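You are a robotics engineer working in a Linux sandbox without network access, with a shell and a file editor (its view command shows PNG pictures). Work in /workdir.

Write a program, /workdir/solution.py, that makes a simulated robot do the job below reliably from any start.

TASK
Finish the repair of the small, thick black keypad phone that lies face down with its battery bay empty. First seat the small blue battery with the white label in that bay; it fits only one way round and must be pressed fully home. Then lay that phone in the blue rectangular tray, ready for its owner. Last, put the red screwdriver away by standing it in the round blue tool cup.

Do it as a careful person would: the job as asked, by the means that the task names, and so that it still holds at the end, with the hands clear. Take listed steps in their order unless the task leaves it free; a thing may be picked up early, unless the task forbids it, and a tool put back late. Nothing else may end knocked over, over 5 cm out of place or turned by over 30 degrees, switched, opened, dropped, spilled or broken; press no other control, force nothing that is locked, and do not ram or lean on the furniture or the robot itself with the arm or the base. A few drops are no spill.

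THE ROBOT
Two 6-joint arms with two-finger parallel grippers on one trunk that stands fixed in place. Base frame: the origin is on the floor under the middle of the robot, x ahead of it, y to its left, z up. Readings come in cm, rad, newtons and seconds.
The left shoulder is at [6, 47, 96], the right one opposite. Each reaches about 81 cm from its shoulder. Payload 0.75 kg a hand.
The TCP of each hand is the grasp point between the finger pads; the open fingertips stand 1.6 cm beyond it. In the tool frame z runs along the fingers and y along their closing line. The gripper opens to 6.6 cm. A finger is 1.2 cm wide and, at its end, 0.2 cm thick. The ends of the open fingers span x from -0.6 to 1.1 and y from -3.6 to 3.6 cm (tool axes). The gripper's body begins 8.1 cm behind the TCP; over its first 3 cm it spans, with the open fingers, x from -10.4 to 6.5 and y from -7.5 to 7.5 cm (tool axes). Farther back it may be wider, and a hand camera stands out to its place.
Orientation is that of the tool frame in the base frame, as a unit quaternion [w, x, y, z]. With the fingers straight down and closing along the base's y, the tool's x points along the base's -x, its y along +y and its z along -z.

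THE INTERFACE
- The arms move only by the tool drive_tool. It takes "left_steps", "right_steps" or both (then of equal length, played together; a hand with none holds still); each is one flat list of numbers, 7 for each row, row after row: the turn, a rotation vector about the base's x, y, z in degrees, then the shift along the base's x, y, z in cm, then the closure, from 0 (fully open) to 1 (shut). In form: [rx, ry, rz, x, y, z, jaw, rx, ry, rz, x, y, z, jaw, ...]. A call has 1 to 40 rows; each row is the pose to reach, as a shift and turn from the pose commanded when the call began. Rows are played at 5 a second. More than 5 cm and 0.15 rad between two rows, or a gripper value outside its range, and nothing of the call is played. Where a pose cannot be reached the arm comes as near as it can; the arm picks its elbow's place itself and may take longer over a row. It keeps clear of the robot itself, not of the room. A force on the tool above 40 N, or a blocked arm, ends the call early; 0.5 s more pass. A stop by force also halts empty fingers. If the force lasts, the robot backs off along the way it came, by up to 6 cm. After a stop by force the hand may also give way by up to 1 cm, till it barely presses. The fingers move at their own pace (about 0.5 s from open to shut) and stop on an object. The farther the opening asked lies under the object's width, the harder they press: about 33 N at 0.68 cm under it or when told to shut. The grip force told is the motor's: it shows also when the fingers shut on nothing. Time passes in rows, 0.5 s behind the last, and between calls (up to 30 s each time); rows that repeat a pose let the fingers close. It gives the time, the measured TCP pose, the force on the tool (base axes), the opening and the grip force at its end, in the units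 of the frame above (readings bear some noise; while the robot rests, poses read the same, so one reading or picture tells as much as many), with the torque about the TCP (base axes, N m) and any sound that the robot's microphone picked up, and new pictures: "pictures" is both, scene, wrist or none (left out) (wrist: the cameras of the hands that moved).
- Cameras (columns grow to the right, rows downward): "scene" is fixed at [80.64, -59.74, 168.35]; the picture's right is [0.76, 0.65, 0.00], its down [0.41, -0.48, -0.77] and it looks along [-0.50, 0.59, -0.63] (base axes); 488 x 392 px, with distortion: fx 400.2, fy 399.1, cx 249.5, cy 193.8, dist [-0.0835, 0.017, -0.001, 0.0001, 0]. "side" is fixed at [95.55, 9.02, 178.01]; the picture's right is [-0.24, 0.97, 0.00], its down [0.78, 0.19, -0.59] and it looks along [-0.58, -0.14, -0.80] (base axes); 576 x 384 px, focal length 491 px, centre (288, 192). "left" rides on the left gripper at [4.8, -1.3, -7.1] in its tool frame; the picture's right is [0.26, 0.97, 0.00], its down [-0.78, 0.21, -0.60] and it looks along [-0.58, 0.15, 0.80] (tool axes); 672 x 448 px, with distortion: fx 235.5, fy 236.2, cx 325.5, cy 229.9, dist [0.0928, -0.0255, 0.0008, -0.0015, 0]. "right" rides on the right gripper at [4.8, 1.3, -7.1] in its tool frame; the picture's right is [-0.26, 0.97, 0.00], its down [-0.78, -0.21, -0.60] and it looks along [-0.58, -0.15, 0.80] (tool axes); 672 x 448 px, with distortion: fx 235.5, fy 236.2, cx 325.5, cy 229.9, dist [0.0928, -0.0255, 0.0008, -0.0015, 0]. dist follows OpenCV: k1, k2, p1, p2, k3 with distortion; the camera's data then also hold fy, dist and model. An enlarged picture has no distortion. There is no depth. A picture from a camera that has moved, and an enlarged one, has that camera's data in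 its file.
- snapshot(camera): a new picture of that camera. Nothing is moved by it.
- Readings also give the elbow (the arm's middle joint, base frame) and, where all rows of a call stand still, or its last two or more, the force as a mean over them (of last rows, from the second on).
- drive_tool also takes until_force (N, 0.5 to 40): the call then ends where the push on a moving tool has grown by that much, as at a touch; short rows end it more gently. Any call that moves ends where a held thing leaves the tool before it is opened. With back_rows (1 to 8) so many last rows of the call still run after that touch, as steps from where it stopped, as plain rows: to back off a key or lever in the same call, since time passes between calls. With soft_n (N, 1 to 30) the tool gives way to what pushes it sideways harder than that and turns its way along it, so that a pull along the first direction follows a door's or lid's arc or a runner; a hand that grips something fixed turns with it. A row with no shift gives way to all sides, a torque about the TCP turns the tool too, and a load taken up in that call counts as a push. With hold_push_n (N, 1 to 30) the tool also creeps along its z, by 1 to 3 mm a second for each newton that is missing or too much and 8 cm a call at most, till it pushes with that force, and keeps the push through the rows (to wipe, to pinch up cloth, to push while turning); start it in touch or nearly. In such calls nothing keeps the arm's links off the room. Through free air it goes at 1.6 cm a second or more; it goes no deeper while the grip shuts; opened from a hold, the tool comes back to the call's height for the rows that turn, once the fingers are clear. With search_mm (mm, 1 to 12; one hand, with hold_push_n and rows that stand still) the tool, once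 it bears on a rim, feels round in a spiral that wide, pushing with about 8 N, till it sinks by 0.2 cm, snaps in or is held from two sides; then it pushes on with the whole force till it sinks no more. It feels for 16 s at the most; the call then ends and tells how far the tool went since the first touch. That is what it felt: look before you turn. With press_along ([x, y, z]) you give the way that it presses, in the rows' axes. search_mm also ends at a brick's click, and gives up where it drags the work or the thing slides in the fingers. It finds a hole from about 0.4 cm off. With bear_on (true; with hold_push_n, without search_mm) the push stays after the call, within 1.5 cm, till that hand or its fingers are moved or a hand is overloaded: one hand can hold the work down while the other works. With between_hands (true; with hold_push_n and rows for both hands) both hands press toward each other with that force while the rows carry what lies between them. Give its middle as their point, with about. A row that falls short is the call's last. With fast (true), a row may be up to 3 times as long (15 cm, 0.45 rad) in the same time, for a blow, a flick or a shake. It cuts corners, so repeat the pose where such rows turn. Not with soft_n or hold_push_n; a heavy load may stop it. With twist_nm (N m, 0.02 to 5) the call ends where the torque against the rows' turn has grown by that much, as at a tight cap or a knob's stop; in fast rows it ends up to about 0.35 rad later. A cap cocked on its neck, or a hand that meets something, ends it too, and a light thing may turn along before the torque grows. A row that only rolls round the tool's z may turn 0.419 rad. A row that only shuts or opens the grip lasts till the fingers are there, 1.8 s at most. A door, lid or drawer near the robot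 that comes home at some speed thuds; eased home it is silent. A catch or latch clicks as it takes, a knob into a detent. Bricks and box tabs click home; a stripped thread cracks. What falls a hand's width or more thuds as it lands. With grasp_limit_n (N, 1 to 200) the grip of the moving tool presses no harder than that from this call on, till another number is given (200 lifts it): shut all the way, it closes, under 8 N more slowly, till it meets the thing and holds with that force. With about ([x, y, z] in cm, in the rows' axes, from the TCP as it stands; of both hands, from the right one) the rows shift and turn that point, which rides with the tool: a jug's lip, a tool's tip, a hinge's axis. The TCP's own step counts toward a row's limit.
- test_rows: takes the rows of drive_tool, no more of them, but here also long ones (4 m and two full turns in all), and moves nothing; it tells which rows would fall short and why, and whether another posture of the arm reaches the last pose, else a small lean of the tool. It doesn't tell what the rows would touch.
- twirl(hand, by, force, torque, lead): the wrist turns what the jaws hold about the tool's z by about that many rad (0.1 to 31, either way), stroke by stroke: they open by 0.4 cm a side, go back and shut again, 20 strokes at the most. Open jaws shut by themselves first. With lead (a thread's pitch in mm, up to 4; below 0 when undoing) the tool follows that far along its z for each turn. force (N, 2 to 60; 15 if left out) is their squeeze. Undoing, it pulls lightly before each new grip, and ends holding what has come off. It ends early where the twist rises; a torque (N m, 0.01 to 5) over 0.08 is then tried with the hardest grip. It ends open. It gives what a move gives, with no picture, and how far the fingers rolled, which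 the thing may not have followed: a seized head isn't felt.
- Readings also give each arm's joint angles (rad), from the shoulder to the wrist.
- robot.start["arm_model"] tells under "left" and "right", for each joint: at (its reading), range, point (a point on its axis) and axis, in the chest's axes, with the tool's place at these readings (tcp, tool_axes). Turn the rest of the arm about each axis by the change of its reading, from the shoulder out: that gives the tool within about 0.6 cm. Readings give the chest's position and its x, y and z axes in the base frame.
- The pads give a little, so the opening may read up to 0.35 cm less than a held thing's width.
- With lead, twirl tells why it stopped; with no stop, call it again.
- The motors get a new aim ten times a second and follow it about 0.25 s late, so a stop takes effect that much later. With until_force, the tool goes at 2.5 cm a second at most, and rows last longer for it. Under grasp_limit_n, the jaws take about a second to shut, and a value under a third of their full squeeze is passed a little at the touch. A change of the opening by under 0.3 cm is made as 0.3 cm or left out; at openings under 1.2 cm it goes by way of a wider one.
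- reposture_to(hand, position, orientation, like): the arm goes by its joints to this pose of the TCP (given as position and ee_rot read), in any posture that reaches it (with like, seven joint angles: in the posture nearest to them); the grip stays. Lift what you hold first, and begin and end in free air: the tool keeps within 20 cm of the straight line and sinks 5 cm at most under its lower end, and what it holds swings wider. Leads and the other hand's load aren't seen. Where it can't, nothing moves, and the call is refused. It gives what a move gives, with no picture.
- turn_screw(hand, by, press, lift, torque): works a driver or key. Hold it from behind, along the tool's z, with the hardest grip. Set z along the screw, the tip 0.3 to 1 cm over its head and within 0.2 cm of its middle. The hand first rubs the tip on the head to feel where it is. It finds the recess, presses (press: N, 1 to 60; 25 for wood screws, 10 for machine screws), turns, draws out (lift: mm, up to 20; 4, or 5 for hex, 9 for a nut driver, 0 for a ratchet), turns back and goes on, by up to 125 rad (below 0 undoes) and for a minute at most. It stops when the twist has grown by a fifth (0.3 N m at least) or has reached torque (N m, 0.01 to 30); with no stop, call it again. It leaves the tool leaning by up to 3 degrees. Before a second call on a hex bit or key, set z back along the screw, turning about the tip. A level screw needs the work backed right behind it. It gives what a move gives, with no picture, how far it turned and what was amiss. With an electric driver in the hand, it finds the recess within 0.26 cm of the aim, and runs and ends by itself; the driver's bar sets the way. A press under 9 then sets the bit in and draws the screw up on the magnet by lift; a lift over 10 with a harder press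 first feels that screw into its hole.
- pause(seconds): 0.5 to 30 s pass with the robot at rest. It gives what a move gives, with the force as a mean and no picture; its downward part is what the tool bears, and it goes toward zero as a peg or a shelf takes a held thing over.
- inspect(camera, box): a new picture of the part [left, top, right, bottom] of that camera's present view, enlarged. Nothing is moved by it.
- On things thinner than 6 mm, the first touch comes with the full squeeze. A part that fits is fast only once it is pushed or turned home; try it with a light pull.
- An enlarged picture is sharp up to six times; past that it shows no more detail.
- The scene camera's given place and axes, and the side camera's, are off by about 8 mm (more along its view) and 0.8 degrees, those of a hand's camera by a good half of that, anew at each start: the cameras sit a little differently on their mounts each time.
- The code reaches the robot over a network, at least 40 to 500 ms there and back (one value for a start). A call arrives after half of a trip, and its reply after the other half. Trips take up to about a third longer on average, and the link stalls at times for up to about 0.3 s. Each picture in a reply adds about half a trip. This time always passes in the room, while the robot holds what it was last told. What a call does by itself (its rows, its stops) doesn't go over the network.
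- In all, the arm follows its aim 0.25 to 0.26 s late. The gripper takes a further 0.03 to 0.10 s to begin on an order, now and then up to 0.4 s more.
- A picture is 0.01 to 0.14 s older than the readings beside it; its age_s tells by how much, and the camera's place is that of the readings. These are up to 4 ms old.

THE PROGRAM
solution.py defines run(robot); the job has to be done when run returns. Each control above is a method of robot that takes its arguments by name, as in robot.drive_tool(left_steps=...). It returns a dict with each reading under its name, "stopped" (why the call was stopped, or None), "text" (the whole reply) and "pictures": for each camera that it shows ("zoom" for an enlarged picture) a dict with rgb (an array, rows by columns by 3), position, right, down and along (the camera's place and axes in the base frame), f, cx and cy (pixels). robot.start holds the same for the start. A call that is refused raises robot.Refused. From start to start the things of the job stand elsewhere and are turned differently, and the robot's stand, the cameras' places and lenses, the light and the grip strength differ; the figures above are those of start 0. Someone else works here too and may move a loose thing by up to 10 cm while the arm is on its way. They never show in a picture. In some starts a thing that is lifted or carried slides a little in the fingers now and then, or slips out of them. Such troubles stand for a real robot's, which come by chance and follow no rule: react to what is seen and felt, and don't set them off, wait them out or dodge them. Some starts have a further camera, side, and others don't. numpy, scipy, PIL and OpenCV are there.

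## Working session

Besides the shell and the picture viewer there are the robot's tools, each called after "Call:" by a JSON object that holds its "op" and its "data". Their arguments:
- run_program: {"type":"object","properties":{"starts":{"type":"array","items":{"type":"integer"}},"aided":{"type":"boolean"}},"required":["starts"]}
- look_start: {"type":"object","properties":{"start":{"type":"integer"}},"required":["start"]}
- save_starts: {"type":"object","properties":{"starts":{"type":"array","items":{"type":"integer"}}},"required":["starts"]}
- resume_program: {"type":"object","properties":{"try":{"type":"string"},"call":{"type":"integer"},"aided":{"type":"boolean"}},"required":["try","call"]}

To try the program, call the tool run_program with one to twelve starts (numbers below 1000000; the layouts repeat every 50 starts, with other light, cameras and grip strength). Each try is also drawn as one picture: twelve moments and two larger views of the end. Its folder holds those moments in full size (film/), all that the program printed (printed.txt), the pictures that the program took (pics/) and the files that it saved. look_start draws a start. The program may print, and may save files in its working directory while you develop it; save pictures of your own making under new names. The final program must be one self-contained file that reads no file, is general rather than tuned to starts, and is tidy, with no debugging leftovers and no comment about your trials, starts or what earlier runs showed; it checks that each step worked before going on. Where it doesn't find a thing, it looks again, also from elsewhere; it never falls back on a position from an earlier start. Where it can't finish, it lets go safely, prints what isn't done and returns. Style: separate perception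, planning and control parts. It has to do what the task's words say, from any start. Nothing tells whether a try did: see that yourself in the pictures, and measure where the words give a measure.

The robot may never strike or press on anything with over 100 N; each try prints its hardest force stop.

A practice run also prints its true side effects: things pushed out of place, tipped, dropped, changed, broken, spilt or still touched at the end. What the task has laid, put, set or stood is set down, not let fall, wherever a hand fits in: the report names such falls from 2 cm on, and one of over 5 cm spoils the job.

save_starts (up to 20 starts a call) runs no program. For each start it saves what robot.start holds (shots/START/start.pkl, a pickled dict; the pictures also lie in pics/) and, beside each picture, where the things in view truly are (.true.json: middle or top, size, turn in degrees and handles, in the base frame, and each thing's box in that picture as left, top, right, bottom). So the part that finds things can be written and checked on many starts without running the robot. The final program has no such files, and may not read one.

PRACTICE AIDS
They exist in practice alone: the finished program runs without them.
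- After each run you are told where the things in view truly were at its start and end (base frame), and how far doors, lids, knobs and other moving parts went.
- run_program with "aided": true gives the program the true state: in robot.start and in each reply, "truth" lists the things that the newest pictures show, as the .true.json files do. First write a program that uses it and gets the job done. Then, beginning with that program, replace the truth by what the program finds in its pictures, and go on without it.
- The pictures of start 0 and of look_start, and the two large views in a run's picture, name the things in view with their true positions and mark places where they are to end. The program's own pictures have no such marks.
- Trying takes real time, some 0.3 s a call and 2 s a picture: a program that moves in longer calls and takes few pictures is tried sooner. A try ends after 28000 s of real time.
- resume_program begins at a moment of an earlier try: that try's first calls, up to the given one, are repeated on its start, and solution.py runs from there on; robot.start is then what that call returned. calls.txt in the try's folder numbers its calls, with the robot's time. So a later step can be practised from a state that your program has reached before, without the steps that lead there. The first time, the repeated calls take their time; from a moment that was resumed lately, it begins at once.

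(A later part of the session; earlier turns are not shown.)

```bash
cd /workdir; ls runs | tail -20; grep ">>>\|BAY\|DRAG\|GRIP" runs/056_start625/log.txt | head -80
```

```text
053_start544
053_start545
053_start546
053_start547
055_start603
055_start611
055_start616
055_start620
055_start624
055_start628
055_start638
055_start643
056_start611
056_start616
056_start620
056_start625
056_start630
056_start639
056_start645
056_start646
 29   41.7   GRIP 5.12
 51   69.3   GRIP 3.78
 53   71.1 >>> OFFSET [ 1.62 -0.14  0.    0.    0.    2.29]
 57   81.9 >>> setback: the battery slipped out of the fingers
 70   90.3 DRAG battery [0.39 1.45 0.  ] [ 39.92  -2.09  90.     0.     0.   141.62] tilt 0
 71   93.6   GRIP 0.0
 89  114.0 DRAG battery [-0.39  1.45  0.  ] [ 40.28  -1.27  90.     0.     0.   141.7 ] tilt 0
 90  117.9   GRIP 0.0
110  139.5 DRAG battery [0.  1.5 0. ] [ 39.94  -0.07  90.     0.     0.   142.  ] tilt 0
111  142.4   GRIP 0.0
130  161.8 DRAG battery [0. 0. 0.] [ 40.22   1.2   90.     0.     0.   141.9 ] tilt 0
131  164.8   GRIP 0.0
153  188.8 DRAG battery [0. 0. 0.] [ 40.25   1.28  90.     0.     0.   141.91] tilt 0
154  191.2   GRIP 0.0
167  206.9 >>> setback: no grip brings the battery there
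173  210.9 DRAG battery [0. 0. 0.] [ 40.22   1.32  90.     0.     0.   141.76] tilt 0
174  213.6   GRIP 0.0
195  235.5 DRAG battery [0. 0. 0.] [ 40.22   1.39  90.     0.     0.   141.77] tilt 0
196  237.7   GRIP 0.0
216  259.0 DRAG battery [0. 0. 0.] [ 40.17   1.36  90.     0.     0.   141.88] tilt 0
217  261.7   GRIP 0.0
237  282.6 DRAG battery [0. 0. 0.] [ 40.2    1.41  90.     0.     0.   141.76] tilt 0
238  284.8   GRIP 0.0
258  305.9 DRAG battery [0. 0. 0.] [ 40.2    1.45  90.     0.     0.   141.72] tilt 0
259  308.7   GRIP 0.0
273  326.5 >>> setback: no grip brings the battery there
294  359.2 DRAG battery [-0.39  1.45  0.  ] [ 40.53   1.47  90.     0.     0.   142.55] tilt 0
295  362.7   GRIP 0.0
315  386.4 DRAG battery [-0.39 -1.45  0.  ] [ 40.35   2.66  90.     0.     0.   141.54] tilt 0
316  389.5   GRIP 0.0
336  412.4 DRAG battery [0.75 1.3  0.  ] [ 39.81   1.27  90.     0.     0.   141.59] tilt 0
337  415.8   GRIP 0.0
357  440.1 DRAG battery [0.39 1.45 0.  ] [ 40.21   2.03  90.     0.     0.   141.69] tilt 0
358  443.4   GRIP 0.0
376  465.6 DRAG battery [-0.39 -1.45  0.  ] [ 40.7    3.28  90.     0.     0.   141.85] tilt 0
377  468.5   GRIP 0.0
391  486.5 >>> setback: no grip brings the battery there
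412  520.5 DRAG battery [0. 0. 0.] [ 40.12   2.2   90.     0.     0.   141.52] tilt 0
413  523.8   GRIP 0.0
434  548.4 DRAG battery [0. 0. 0.] [ 40.2    2.11  90.     0.     0.   141.45] tilt 0
435  551.9   GRIP 0.0
457  577.1 DRAG battery [0. 0. 0.] [ 40.16   2.13  90.     0.     0.   141.48] tilt 0
458  580.5   GRIP 0.0
478  602.0 DRAG battery [0. 0. 0.] [ 40.21   2.14  90.     0.     0.   141.44] tilt 0
479  605.5   GRIP 0.0
499  627.3 DRAG battery [0. 0. 0.] [ 40.21   2.09  90.     0.     0.   141.26] tilt 0
500  630.6   GRIP 0.0
514  647.1 >>> setback: no grip brings the battery there
536  682.1 DRAG battery [0. 0. 0.] [ 40.19   2.06  90.     0.     0.   141.26] tilt 0
537  685.5   GRIP 0.0
559  709.1 DRAG battery [0. 0. 0.] [ 40.27   2.1   90.     0.     0.   141.12] tilt 0
560  712.7   GRIP 0.0
580  734.3 DRAG battery [0.75 1.3  0.  ] [ 40.25   2.04  90.     0.     0.   141.04] tilt 0
581  738.1   GRIP 0.0
600  762.1 DRAG battery [-0.75 -1.3   0.  ] [ 40.88   3.13  90.     0.     0.   141.33] tilt 0
601  765.0   GRIP 0.0
621  788.5 DRAG battery [-0.43 -0.25  0.  ] [ 40.24   2.04  90.     0.     0.   141.04] tilt 0
622  792.4   GRIP 0.0
636  809.2 >>> setback: no grip brings the battery there
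656  842.6 DRAG battery [0.75 1.3  0.  ] [ 39.99   1.66  90.     0.     0.   141.07] tilt 0
657  846.2   GRIP 0.0
677  870.1 DRAG battery [-0.  -1.5  0. ] [ 40.34   2.38  90.     0.     0.   141.21] tilt 0
678  873.3   GRIP 0.0
722  923.8   GRIP 3.75
725  927.0 >>> OFFSET [1.42 0.1  0.   0.   0.   1.27]
726  932.7 >>> setback: the battery slipped out of the fingers
739  945.2 DRAG battery [ 2.75 -4.76  0.  ] [ 39.25  -4.86  90.     0.     0.   176.29] tilt 0
740  948.6   GRIP 0.0
764  979.3   GRIP 3.78
766  981.0 >>> OFFSET [1.42 0.1  0.   0.   0.   1.27]
802 1017.3 BAY False [  1.51   0.08   0.41  -0.07 -12.35   1.95]
802 1017.3 >>> setback: the battery lies askew
802 1017.3 BAY False [  1.51   0.08   0.41  -0.07 -12.35   1.95]
819 1039.7 BAY True [-0.19  0.12  0.02  0.23 -0.77 -0.08]
829 1054.9 BAY True [-0.18  0.15 -0.    0.19 -0.6   0.16]
829 1054.9 >>> Done: the battery is home, the phone lies in the tray and the screwdriver stands in the cup.
```

```bash
cd /workdir; cat dev/hang.py; cat dev/build.sh; wc -l src/*.py
```

```text
_lay=Repair.lay_in_bay
_H=[0]
def _lay2(s,arm):
    if _H[0]: return _lay(s,arm)
    rng=np.random.default_rng(int(abs(s.things[PHONE][0,3])*1000))
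    d=shift(rng.choice([-1,1])*rng.uniform(0.5,1.9),rng.uniform(-0.15,0.1))@turn('z',rng.normal()*0.04)
    log('>>> OFFSET',P6(d))
    go=Worker.let_go
    def let_go(w,a,spare):
        a.settle(shift(z=0.15)@w.things[PHONE]@PHONE.seat@d@inverse(w.things[PHONE]@PHONE.seat)@a.pose,0.15); go(w,a,spare); _H[0]=1
    Worker.let_go=let_go
    try: _lay(s,arm)
    finally: Worker.let_go=go
Repair.lay_in_bay=_lay2
Repair.lay_phone=Repair.stand_screwdriver=lambda s:None
#!/bin/sh
# usage: build.sh [extra dev files]
cd /workdir; cat src/p*.py "$@" > solution.py; python -m py_compile solution.py
   101 src/p1_geometry.py
   709 src/p2_perception.py
   537 src/p3_planning.py
   399 src/p4_control.py
   520 src/p5_job.py
  2266 total
```

```bash
cd /workdir; cat src/p5_job.py
```

```text
# ---------------------------------------------------------------- control: handling things

class Worker:
    """Finds, picks up and sets down things with the two arms."""

    def __init__(self, robot):
        self.arms = [Arm(robot, side) for side in ("left", "right")]
        self.lookout = Lookout(robot, self.arms)
        self.things = self.lookout.things
        self.ground = self.errors_at_grip = None
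        self.astray = {}

    def holder(self, shape):
        return next((arm for arm in self.arms if arm.hand.load is shape), None)

    def park(self, arm):
        """Take an empty hand up and aside, out of the cameras' and the other arm's way."""
        target = shift(25, 0.87 * arm.kinematics.shoulder[1], COUNTER_Z + 23) @ turn("y", np.pi)
        if not arm.hand.load and gap(arm.pose, target)[0] > 4:
            arm.travel(target, self.things)

    def engage(self, arm):
        """Make an empty hand ready for work."""
        for other in self.arms:
            if other is not arm:
                self.park(other)
        arm.set_opening(FULL_OPENING)

    def survey(self, shapes):
        """Calibrate the hands' cameras, find the things, and note the free ground that they mark out."""
        for arm in self.arms:
            self.park(arm)
            for sideways in (0, 6, -6):
                arm.settle(shift(y=sideways) @ arm.pose, 2.0)
                if arm.calibrate():
                    break
        self.find([shape for shape in shapes if shape not in self.things])
        self.ground = Ground(self.things)

    def clear_hands(self):
        for arm in self.arms:
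            if arm.hand.load:
                self.put_down(arm)
            self.park(arm)

    def start_afresh(self, shapes):
        """Empty and park the hands, and give up what is believed about the places of these things."""
        self.clear_hands()
        self.astray.update({shape: None for shape in shapes if shape in self.things and not self.lookout.is_masked(shape)})

    def find(self, shapes):
        """Find things anywhere: with the fixed cameras, again with the hands aside, then with the hands' cameras.

        A battery that has gone astray and isn't found is next looked for with its other side up.
        """
        missing = self.lookout.find(shapes)
        if missing:
            self.clear_hands()
            missing = self.lookout.find(missing)
        for arm, (x, y) in itertools.product(self.arms, ((32, 0.6), (32, 0.2), (42, 0.3), (44, 0.65))):
            if missing:
                self.engage(arm)
                arm.travel(shift(x, y * arm.kinematics.shoulder[1], COUNTER_Z + 20) @ turn("y", np.pi - 0.2), self.things)
                missing = [shape for shape in missing if not self.lookout.look_around(arm, shape, self.lookout.area)]
        for shape in missing:
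            if shape in OTHER_SIDE and shape in self.astray:
                self.lookout.put(OTHER_SIDE[shape], self.lookout.take(shape))
                self.astray[OTHER_SIDE[shape]] = self.astray.pop(shape)
        if missing:
            raise Lost("cannot find the " + " and the ".join(shape.name for shape in missing))

    def find_astray(self):
        """Find what has gone astray, first with the hand that lost it. What isn't flat and by itself gets a close look."""
        astray = dict(self.astray)
        self.find([shape for shape, arm in astray.items()
                   if not (arm and self.lookout.look_around(arm, shape, around(self.things[shape], 13)))])
        self.astray.clear()
        for shape in astray:
            if shape.may_lean and (not lies_flat(shape, self.things[shape]) or neighbours_of(shape, self.things)):
                self.visit(shape)

    def visit(self, shape):
        """Look at a thing from above with whichever hand gets there best."""
        pose = self.things[shape]
        top = shift(*pose[:2, 3], apply(pose, shape.corners)[:, 2].max()) @ turn("z", yaw_of(pose))
        arm, tool = self.reach(top, without(self.things, shape), rises=(1.0, 3.5, 9.0))
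        self.examine(arm, shape, inverse(pose) @ tool, 1.0, 1.5)

    def reach(self, pose, things, yaws=range(0, 360, 30), rises=(0.0,)):
        """An arm, made ready, and its tool pose for bringing the fingertips to the first free height over a pose."""
        for rise in rises:
            plan = plan_touch(self.arms, shift(z=rise) @ pose, np.radians(yaws), things)
            if plan:
                self.engage(plan[0])
                return plan
        raise Setback("no hand gets there")

    def examine(self, arm, shape, work, doubt, lowest):
        """Look at a thing from near a tool pose given in its frame; if need be from farther off."""
        for farther in (0, 1, 2):
            shown = {self.lookout.look_of(thing): self.things[thing] for thing in self.stack(shape)}
            pose = viewpoint(arm, shown, self.things[shape] @ work, self.things, self.ground, doubt + farther, lowest + 2 * farther)
            if pose is not None:
                arm.travel(pose, self.things)
                if self.sight(arm, self.stack(shape), min(2 * doubt + farther, 2.0)):
                    return
        self.start_afresh(self.stack(shape))
        raise Setback(f"the {shape.name} cannot be seen from near")

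    def stack(self, shape):
        return [*supports_of(shape, self.things[shape], self.things), shape]

    def sight(self, arm, stack, doubt):
        """Sight a stack of things from the bottom up, then its top's neighbours; tells whether the stack was seen."""
        shape = stack[-1]
        for thing in stack:
            before = self.things[thing]
            if not self.lookout.look(arm, thing, doubt) and (thing is shape or not self.lookout.is_masked(thing)):
                self.watch(thing)
                if not self.lookout.look_around(arm, thing, around(before, 13)):
                    return False
            if has_moved(thing, self.things[thing], before):
                raise Setback(f"the {thing.name} has moved")
        for thing in neighbours_of(shape, self.things):
            if thing not in stack and doubt > 0.5:
                self.lookout.glance(arm, thing, doubt)
        return True

    def follow(self, arm, shape):
        """Sight a thing anew during close work."""
        if not self.sight(arm, [shape], 0.3):
            raise Setback(f"the {shape.name} is lost from sight")

    def check_grip(self, arm, shallowest=np.inf):
        """Measure how the load lies in the hand. One that isn't recognised there, or is held too high up, is put down."""
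        load = arm.hand.load
        seen = self.lookout.measure_grip(arm)
        if not seen:
            arm.rise(1.0)
            seen = self.lookout.measure_grip(arm)
        if not seen or apply(inverse(arm.hand.grip), FINGERTIP)[2] > shallowest:
            self.put_down(arm)
            self.astray[load] = arm
            raise Setback(f"the {load.name} has shifted in the fingers")

    def watch(self, *shapes):
        for shape in shapes:
            if self.lookout.was_moved(shape):
                raise Setback(f"the {shape.name} has moved")

    def plan(self, shape, destination, arms=None, former=None):
        plan = plan_transfer(arms or self.arms, shape, destination, self.things, former)
        if plan is None:
            raise Setback(f"no grip brings the {shape.name} there")
        return plan

    def pick_up(self, shape, destination):
        """Grip a thing in a way that also reaches the destination, and lift it; gives the arm.

        Until then the hold counts as failed.
        """
        handling, plan = HANDLING[shape], self.plan(shape, destination)
        arm, over = plan.arm, np.ptp(shape.corners[:, 2]) + 0.4
        self.engage(arm)
        self.examine(arm, shape, plan.hold, 2.0, over + 2.5)
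        self.watch(CUP, TRAY)
        hold = self.plan(shape, destination, [arm], plan).hold
        arm.failed_holds.append((shape, hold))
        arm.set_opening(max(handling.opening, 4.5))
        self.examine(arm, shape, hold, 0.4, over)
        arm.set_opening(handling.opening)
        arm.settle(self.things[shape] @ shift(z=over) @ hold, 0.25)
        arm.settle(self.things[shape] @ hold)
        if shape is not SCREWDRIVER:
            self.follow(arm, shape)
            arm.settle(self.things[shape] @ hold, 0.13)
        arm.set_opening(0.0)
        self.lookout.touch(shape)
        if abs(arm.hand.opening - handling.width + 0.1) > 0.45:
            self.astray[shape] = arm
            raise Setback(f"the grip missed the {shape.name}")
        self.errors_at_grip = arm.lean, arm.offset
        arm.hand.load, arm.hand.grip = shape, inverse(arm.pose) @ self.lookout.take(shape)
        arm.rise(2.0)
        self.check_grip(arm, handling.shallowest)
        arm.failed_holds.pop()
        return arm

    def let_go(self, arm, spare):
        """Open the fingers by so much, and note where the load is."""
        load, pose = arm.hand.load, arm.pose @ arm.hand.grip
        arm.hand.load = None
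        arm.set_opening(HANDLING[load].width + spare)
        self.lookout.put(load, pose)

    def put_on_counter(self, arm, spot):
        shape = arm.hand.load
        arm.lean, arm.offset = self.errors_at_grip
        arm.travel(shift(z=2.5) @ spot @ inverse(arm.hand.grip), self.things)
        self.lookout.measure_grip(arm)
        arm.settle(shift(z=0.8) @ spot @ inverse(arm.hand.grip), 0.4)
        arm.touch_down(shift(z=0.2) @ spot @ inverse(arm.hand.grip), 0.25)
        self.let_go(arm, 1.4)
        self.lookout.put(shape, laid_flat(shape, self.things[shape]))
        arm.rise(3.0)

    def put_down(self, arm):
        """Lay a hand's load on the nearest free spot; if there is none, gently on whatever is under it."""
        spot = nearest_spot(arm, self.things, self.ground)
        if spot is not None:
            self.put_on_counter(arm, spot)
            return
        for _ in range(1 + int(height_of(arm.pose, arm.hand) / 3)):
            arm.press(2)
        self.astray[arm.hand.load] = arm
        self.let_go(arm, 1.4)
        arm.rise(3.0)

    def drag(self, shape):
        """Draw a thing away from its neighbours with the shut fingers' tips on its top."""
        spot = dragging_spot(shape, self.things[shape])
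        arm, tool = self.reach(spot, without(self.things, shape), rises=(0.0, 0.4))
        self.examine(arm, shape, inverse(self.things[shape]) @ tool, 0.8, 2.5)
        tool = shift(*(dragging_spot(shape, self.things[shape]) - spot)[:3, 3]) @ tool
        way = plan_drag(arm, tool, shape, self.things, self.ground)
        arm.set_opening(0.0)
        arm.settle(shift(z=2.5) @ tool, 0.4)
        arm.settle(shift(z=0.5) @ tool, 0.25)
        arm.press(3, way)
        self.lookout.put(shape, laid_flat(shape, shift(*way) @ self.lookout.take(shape)))
        self.astray[shape] = arm
        arm.rise(5.0)
        arm.set_opening(FULL_OPENING)
        self.find_astray()

    def free(self, shape):
        for _ in range(2):
            if is_stuck(shape, self.things):
                self.drag(shape)

    def move_within_reach(self, shape):
        """Bring a thing to a better spot first, if what is to be done with it is hard or impossible where it lies."""
        direct = onward_cost(self.arms, shape, self.things)
        if direct > 4.5:
            spot, cost = plan_detour(self.arms, shape, self.things, self.ground)
            if cost + 1.0 < direct:
                self.put_on_counter(self.pick_up(shape, on_counter(spot)), spot)
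            elif np.isinf(direct) and shape is not PHONE:
                self.drag(shape)

    def drop_useless_grip(self, shape):
        arm = self.holder(shape)
        if arm and plan_transfer([arm], shape, DESTINATIONS[shape], self.things) is None:
            self.put_down(arm)

    def take(self, shape):
        """The arm that holds a thing so that it reaches its destination; the thing is picked up or gripped anew if need be."""
        self.drop_useless_grip(shape)
        if self.holder(shape):
            return self.holder(shape)
        self.free(shape)
        self.move_within_reach(shape)
        return self.pick_up(shape, DESTINATIONS[shape])

    def recover(self):
        """After a setback: note what has slipped out of a hand, and take the hands off the things."""
        for arm in self.arms:
            load = arm.hand.load
            if load and arm.hand.opening < 0.5 * HANDLING[load].width:
                self.lookout.put(load, laid_flat(load, arm.pose @ arm.hand.grip))
                arm.hand.load, self.astray[load] = None, arm
            if not arm.hand.load and arm.jaw == 1.0 and arm.hand.opening > 0.5:
                arm.set_opening(min(arm.hand.opening + 1.0, FULL_OPENING))
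            for _ in range(4):
                if height_of(arm.pose, arm.hand) < 2.0 or clearance(arm.pose, Hand(FULL_OPENING), self.things) < 0.3:
                    arm.rise(2.5)
            if arm in self.astray.values():
                arm.set_opening(FULL_OPENING)


# ---------------------------------------------------------------- the job

class Repair:
    """The three steps. Each starts from whatever state it finds and returns only once its result has been seen."""

    def __init__(self, robot):
        self.worker = Worker(robot)
        self.lookout, self.things = self.worker.lookout, self.worker.things

    def survey(self):
        self.worker.survey((BATTERY, PHONE, TRAY, CUP, SCREWDRIVER))

    def seat_battery(self):
        worker = self.worker
        if worker.holder(PHONE) or worker.holder(BATTERY_BACK):
            worker.clear_hands()
        worker.find_astray()
        if BATTERY_BACK in self.things:
            self.turn_battery_over()
        worker.drop_useless_grip(BATTERY)
        if worker.holder(BATTERY):
            self.lay_in_bay(worker.holder(BATTERY))
        elif not over_bay(against_seat(self.things)):
            worker.free(BATTERY)
            if BATTERY not in riders_of(PHONE, self.things):
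                worker.move_within_reach(PHONE)
            self.lay_in_bay(worker.take(BATTERY))
        elif not in_bay(against_seat(self.things)):
            if is_stuck(BATTERY, self.things):
                self.slide_into_bay()
            else:
                self.lay_in_bay(worker.take(BATTERY))
        self.press_home()
        LOADED_PHONE.note_battery(against_seat(self.things))
        self.lookout.take(BATTERY)
        self.lookout.put(LOADED_PHONE, self.lookout.take(PHONE))

    def turn_battery_over(self):
        """Stand a battery that has fallen on its label on end, and let it tip onto its back."""
        worker = self.worker
        worker.free(BATTERY_BACK)
        destination = tipping_onto(*free_spots(BATTERY_BACK, self.things, worker.ground))
        pose = better_end(worker.arms, destination, self.things)
        if pose is None:
            worker.drag(BATTERY_BACK)
            raise Setback("no grip turns the battery over")
        self.things[BATTERY_BACK] = pose
        arm = worker.pick_up(BATTERY_BACK, destination)
        tool = worker.plan(BATTERY_BACK, destination).goal @ inverse(arm.hand.grip)
        arm.travel(shift(z=destination.rise) @ tool, self.things)
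        arm.touch_down(tool, 0.4)
        worker.let_go(arm, 2.5)
        self.lookout.put(BATTERY, laid_flat(BATTERY, self.lookout.take(BATTERY_BACK)))
        worker.astray[BATTERY] = None
        arm.rise(5.0)
        worker.park(arm)
        worker.find_astray()

    def lay_in_bay(self, arm):
        worker = self.worker

        def above(rise):
            """The tool's pose with the battery over its seat and the fingertips so far over the rim."""
            tool = self.things[PHONE] @ PHONE.seat @ inverse(arm.hand.grip)
            return shift(z=PHONE.rim + rise - height_of(tool, Hand(arm.hand.opening))) @ tool

        worker.examine(arm, PHONE, PHONE.seat @ inverse(arm.hand.grip), 1.0, 2.2)
        worker.plan(BATTERY, IN_BAY)
        worker.check_grip(arm)
        worker.examine(arm, PHONE, PHONE.seat @ inverse(arm.hand.grip), 0.3, 1.5)
        arm.settle(above(0.7), 0.2)
        for rise in (0.5, 0.12, 0.12, 0.12):
            arm.settle(above(rise))
            worker.check_grip(arm)
            worker.follow(arm, PHONE)
            distance, angle = gap(arm.pose, above(0.12))
            if distance + 3 * angle < 0.13:
                break
        if apart(arm.pose, above(0.12)) > 0.2:
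            raise Setback("the battery cannot be brought over the bay")
        worker.let_go(arm, 1.2)
        self.lookout.put(BATTERY, self.things[PHONE] @ PHONE.seat)
        arm.rise(2.0)

    def slide_into_bay(self):
        """Cage a battery that hangs on the bay's side between the fingertips, and slide it in.

        The phone may give way, so the fingers go on past the middle, over the battery once it has dropped.
        """
        worker = self.worker
        x, y = against_seat(self.things)[:2, 3]
        middle = self.things[PHONE] @ PHONE.seat @ shift(0, y, PHONE.rim + 0.27 - PHONE.seat[2, 3])
        arm, tool = worker.reach(middle, without(self.things, PHONE, BATTERY), yaws=(90, -90))
        hold = inverse(self.things[PHONE]) @ tool
        worker.examine(arm, BATTERY, inverse(self.things[BATTERY]) @ tool, 0.5, 1.5)
        for rise in (1.2, 0):
            arm.settle(self.things[PHONE] @ shift(x, 0, rise) @ hold, 0.15)
        arm.set_opening(HANDLING[BATTERY].width + 0.2)
        arm.settle(self.things[PHONE] @ shift(np.clip(-3 * x, -1, 1)) @ hold, 0.3)
        arm.set_opening(HANDLING[BATTERY].opening)
        self.lookout.put(BATTERY, self.things[PHONE] @ PHONE.seat @ shift(y=y))
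        arm.rise(2.0)

    def press_home(self):
        """Press the battery's middle with the fingertips, harder each time, until it is seen to be home."""
        worker = self.worker
        top = self.things[PHONE] @ PHONE.seat @ shift(z=BATTERY.top + 0.1)
        arm, tool = worker.reach(top, without(self.things, PHONE, BATTERY))
        hold = inverse(self.things[PHONE]) @ tool

        def measure():
            arm.set_opening(FULL_OPENING)
            worker.examine(arm, BATTERY, inverse(self.things[BATTERY]) @ self.things[PHONE] @ hold, 0.6, 2.0)
            if not in_bay(against_seat(self.things)):
                raise Setback("the battery lies askew")
            return against_seat(self.things)

        before = measure()
        self.lookout.touch(PHONE)
        for force in (8, 16, 24, 30):
            arm.set_opening(1.0)
            arm.settle(shift(z=0.4) @ self.things[PHONE] @ hold, 0.2)
            arm.press(force)
            arm.rise(2.0)
            if is_home(measure(), before, any(arm.snap_heard for arm in worker.arms)):
                return
        raise Setback("the battery does not go home")

    def lay_phone(self):
        worker = self.worker
        worker.find_astray()
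        if worker.holder(LOADED_PHONE) or not in_tray(self.things):
            self.lower_into_tray(worker.take(LOADED_PHONE))
        worker.visit(LOADED_PHONE)
        if not in_tray(self.things):
            raise Setback("the phone does not lie in the tray")

    def lower_into_tray(self, arm):
        worker = self.worker
        for doubt, lowest in ((0.8, IN_TRAY.rise + 0.3), (0.3, IN_TRAY.rise)):
            goal = worker.plan(LOADED_PHONE, IN_TRAY).goal
            worker.examine(arm, TRAY, goal @ inverse(arm.hand.grip), doubt, lowest)
            worker.check_grip(arm)
        tool = self.things[TRAY] @ goal @ inverse(arm.hand.grip)
        arm.settle(shift(z=IN_TRAY.rise - 0.3) @ tool, 0.2)
        arm.settle(shift(z=2.0) @ tool, 0.3)
        arm.touch_down(shift(z=0.1) @ tool, 0.2)
        worker.let_go(arm, 0.5)
        arm.rise(IN_TRAY.rise + 0.5)

    def stand_screwdriver(self):
        worker = self.worker
        beside_cup = SCREWDRIVER in worker.astray and apart(self.things[SCREWDRIVER], self.things[CUP]) < 9
        if not (beside_cup and self.seen_in_cup()):
            worker.find_astray()
            self.lower_into_cup(worker.take(SCREWDRIVER))
            if not self.seen_in_cup():
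                raise Setback("the screwdriver is not in the cup")

    def aim_at_cup(self, arm):
        """Bring the held screwdriver over the cup; gives the tool's pose with it standing inside.

        Unless two fixed cameras show both, the hand's camera also looks at the cup from beside it.
        """
        worker = self.worker

        def inside():
            return self.things[CUP] @ goal @ inverse(arm.hand.grip)

        for attempt in range(5):
            goal = worker.plan(SCREWDRIVER, IN_CUP).goal
            arm.travel(shift(z=IN_CUP.rise) @ inside(), self.things)
            worker.watch(CUP)
            worker.check_grip(arm)
            if self.lookout.measure_over_cup(arm) < 2 and attempt == 0:
                for doubt in (2.5, 1.8):
                    worker.examine(arm, CUP, dipped(goal @ inverse(arm.hand.grip)), doubt, 2.0)
            elif apart(arm.pose, inside()) < 1.2 and gap(arm.pose, inside())[1] < 0.12 + 0.02 * attempt:
                return inside()
        raise Setback("the screwdriver cannot be brought over the cup")

    def lower_into_cup(self, arm):
        worker, tool = self.worker, self.aim_at_cup(arm)
        arm.settle(shift(z=IN_CUP.rise) @ tool, 0.5)
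        for rise in (6.0, 2.5):
            arm.slide(shift(z=rise) @ tool, 2.5)
            if (arm.pose - tool)[2, 3] > rise + 1.2:
                arm.rise(IN_CUP.rise - rise)
                raise Setback("the screwdriver meets the cup's rim")
        arm.touch_down(tool, 0.35)
        worker.let_go(arm, 1.8)
        worker.astray[SCREWDRIVER] = arm
        arm.rise(1.5)
        arm.slide(shift(z=1.0) @ arm.pose @ shift(z=-8))

    def seen_in_cup(self):
        self.worker.clear_hands()
        camera, cup = self.lookout.watch(CUP)
        return bool(camera) and red_in_cup(camera.view(apply(cup, CUP.corners), 1.0), cup) > 0.6


def persist(robot, worker, step, shapes, attempts):
    """Run a step, and again after each setback; gives the last setback if it never succeeds.

    When a setback repeats itself, the step's things are looked for afresh.
    """
    setbacks = []
    while len(setbacks) < attempts:
        try:
            if setbacks:
                worker.recover()
            if len(setbacks) > 1 and str(setbacks[-1]) == str(setbacks[-2]):
                worker.start_afresh(shapes)
            step()
            return None
        except (Setback, robot.Refused) as setback:
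            print("setback:", setback)
            setbacks.append(setback)
            if sum(isinstance(earlier, Lost) for earlier in setbacks) > 3:
                break
    return setbacks[-1]


def run(robot):
    repair = Repair(robot)
    steps = [("finding the things", repair.survey, ()),
             ("seating the battery", repair.seat_battery, (PHONE, BATTERY, BATTERY_BACK)),
             ("laying the phone in the tray", repair.lay_phone, (TRAY, LOADED_PHONE)),
             ("standing the screwdriver in the cup", repair.stand_screwdriver, (CUP, SCREWDRIVER))]
    for index, (name, step, shapes) in enumerate(steps):
        trouble = persist(robot, repair.worker, step, shapes, 14)
        if trouble:
            print("Not done:", ", ".join(name for name, _, _ in steps[index:]) + ";", trouble)
            break
    else:
        print("Done: the battery is home, the phone lies in the tray and the screwdriver stands in the cup.")
    if persist(robot, repair.worker, repair.worker.clear_hands, (), 3):
        print("Not done: taking the hands clear.")
```

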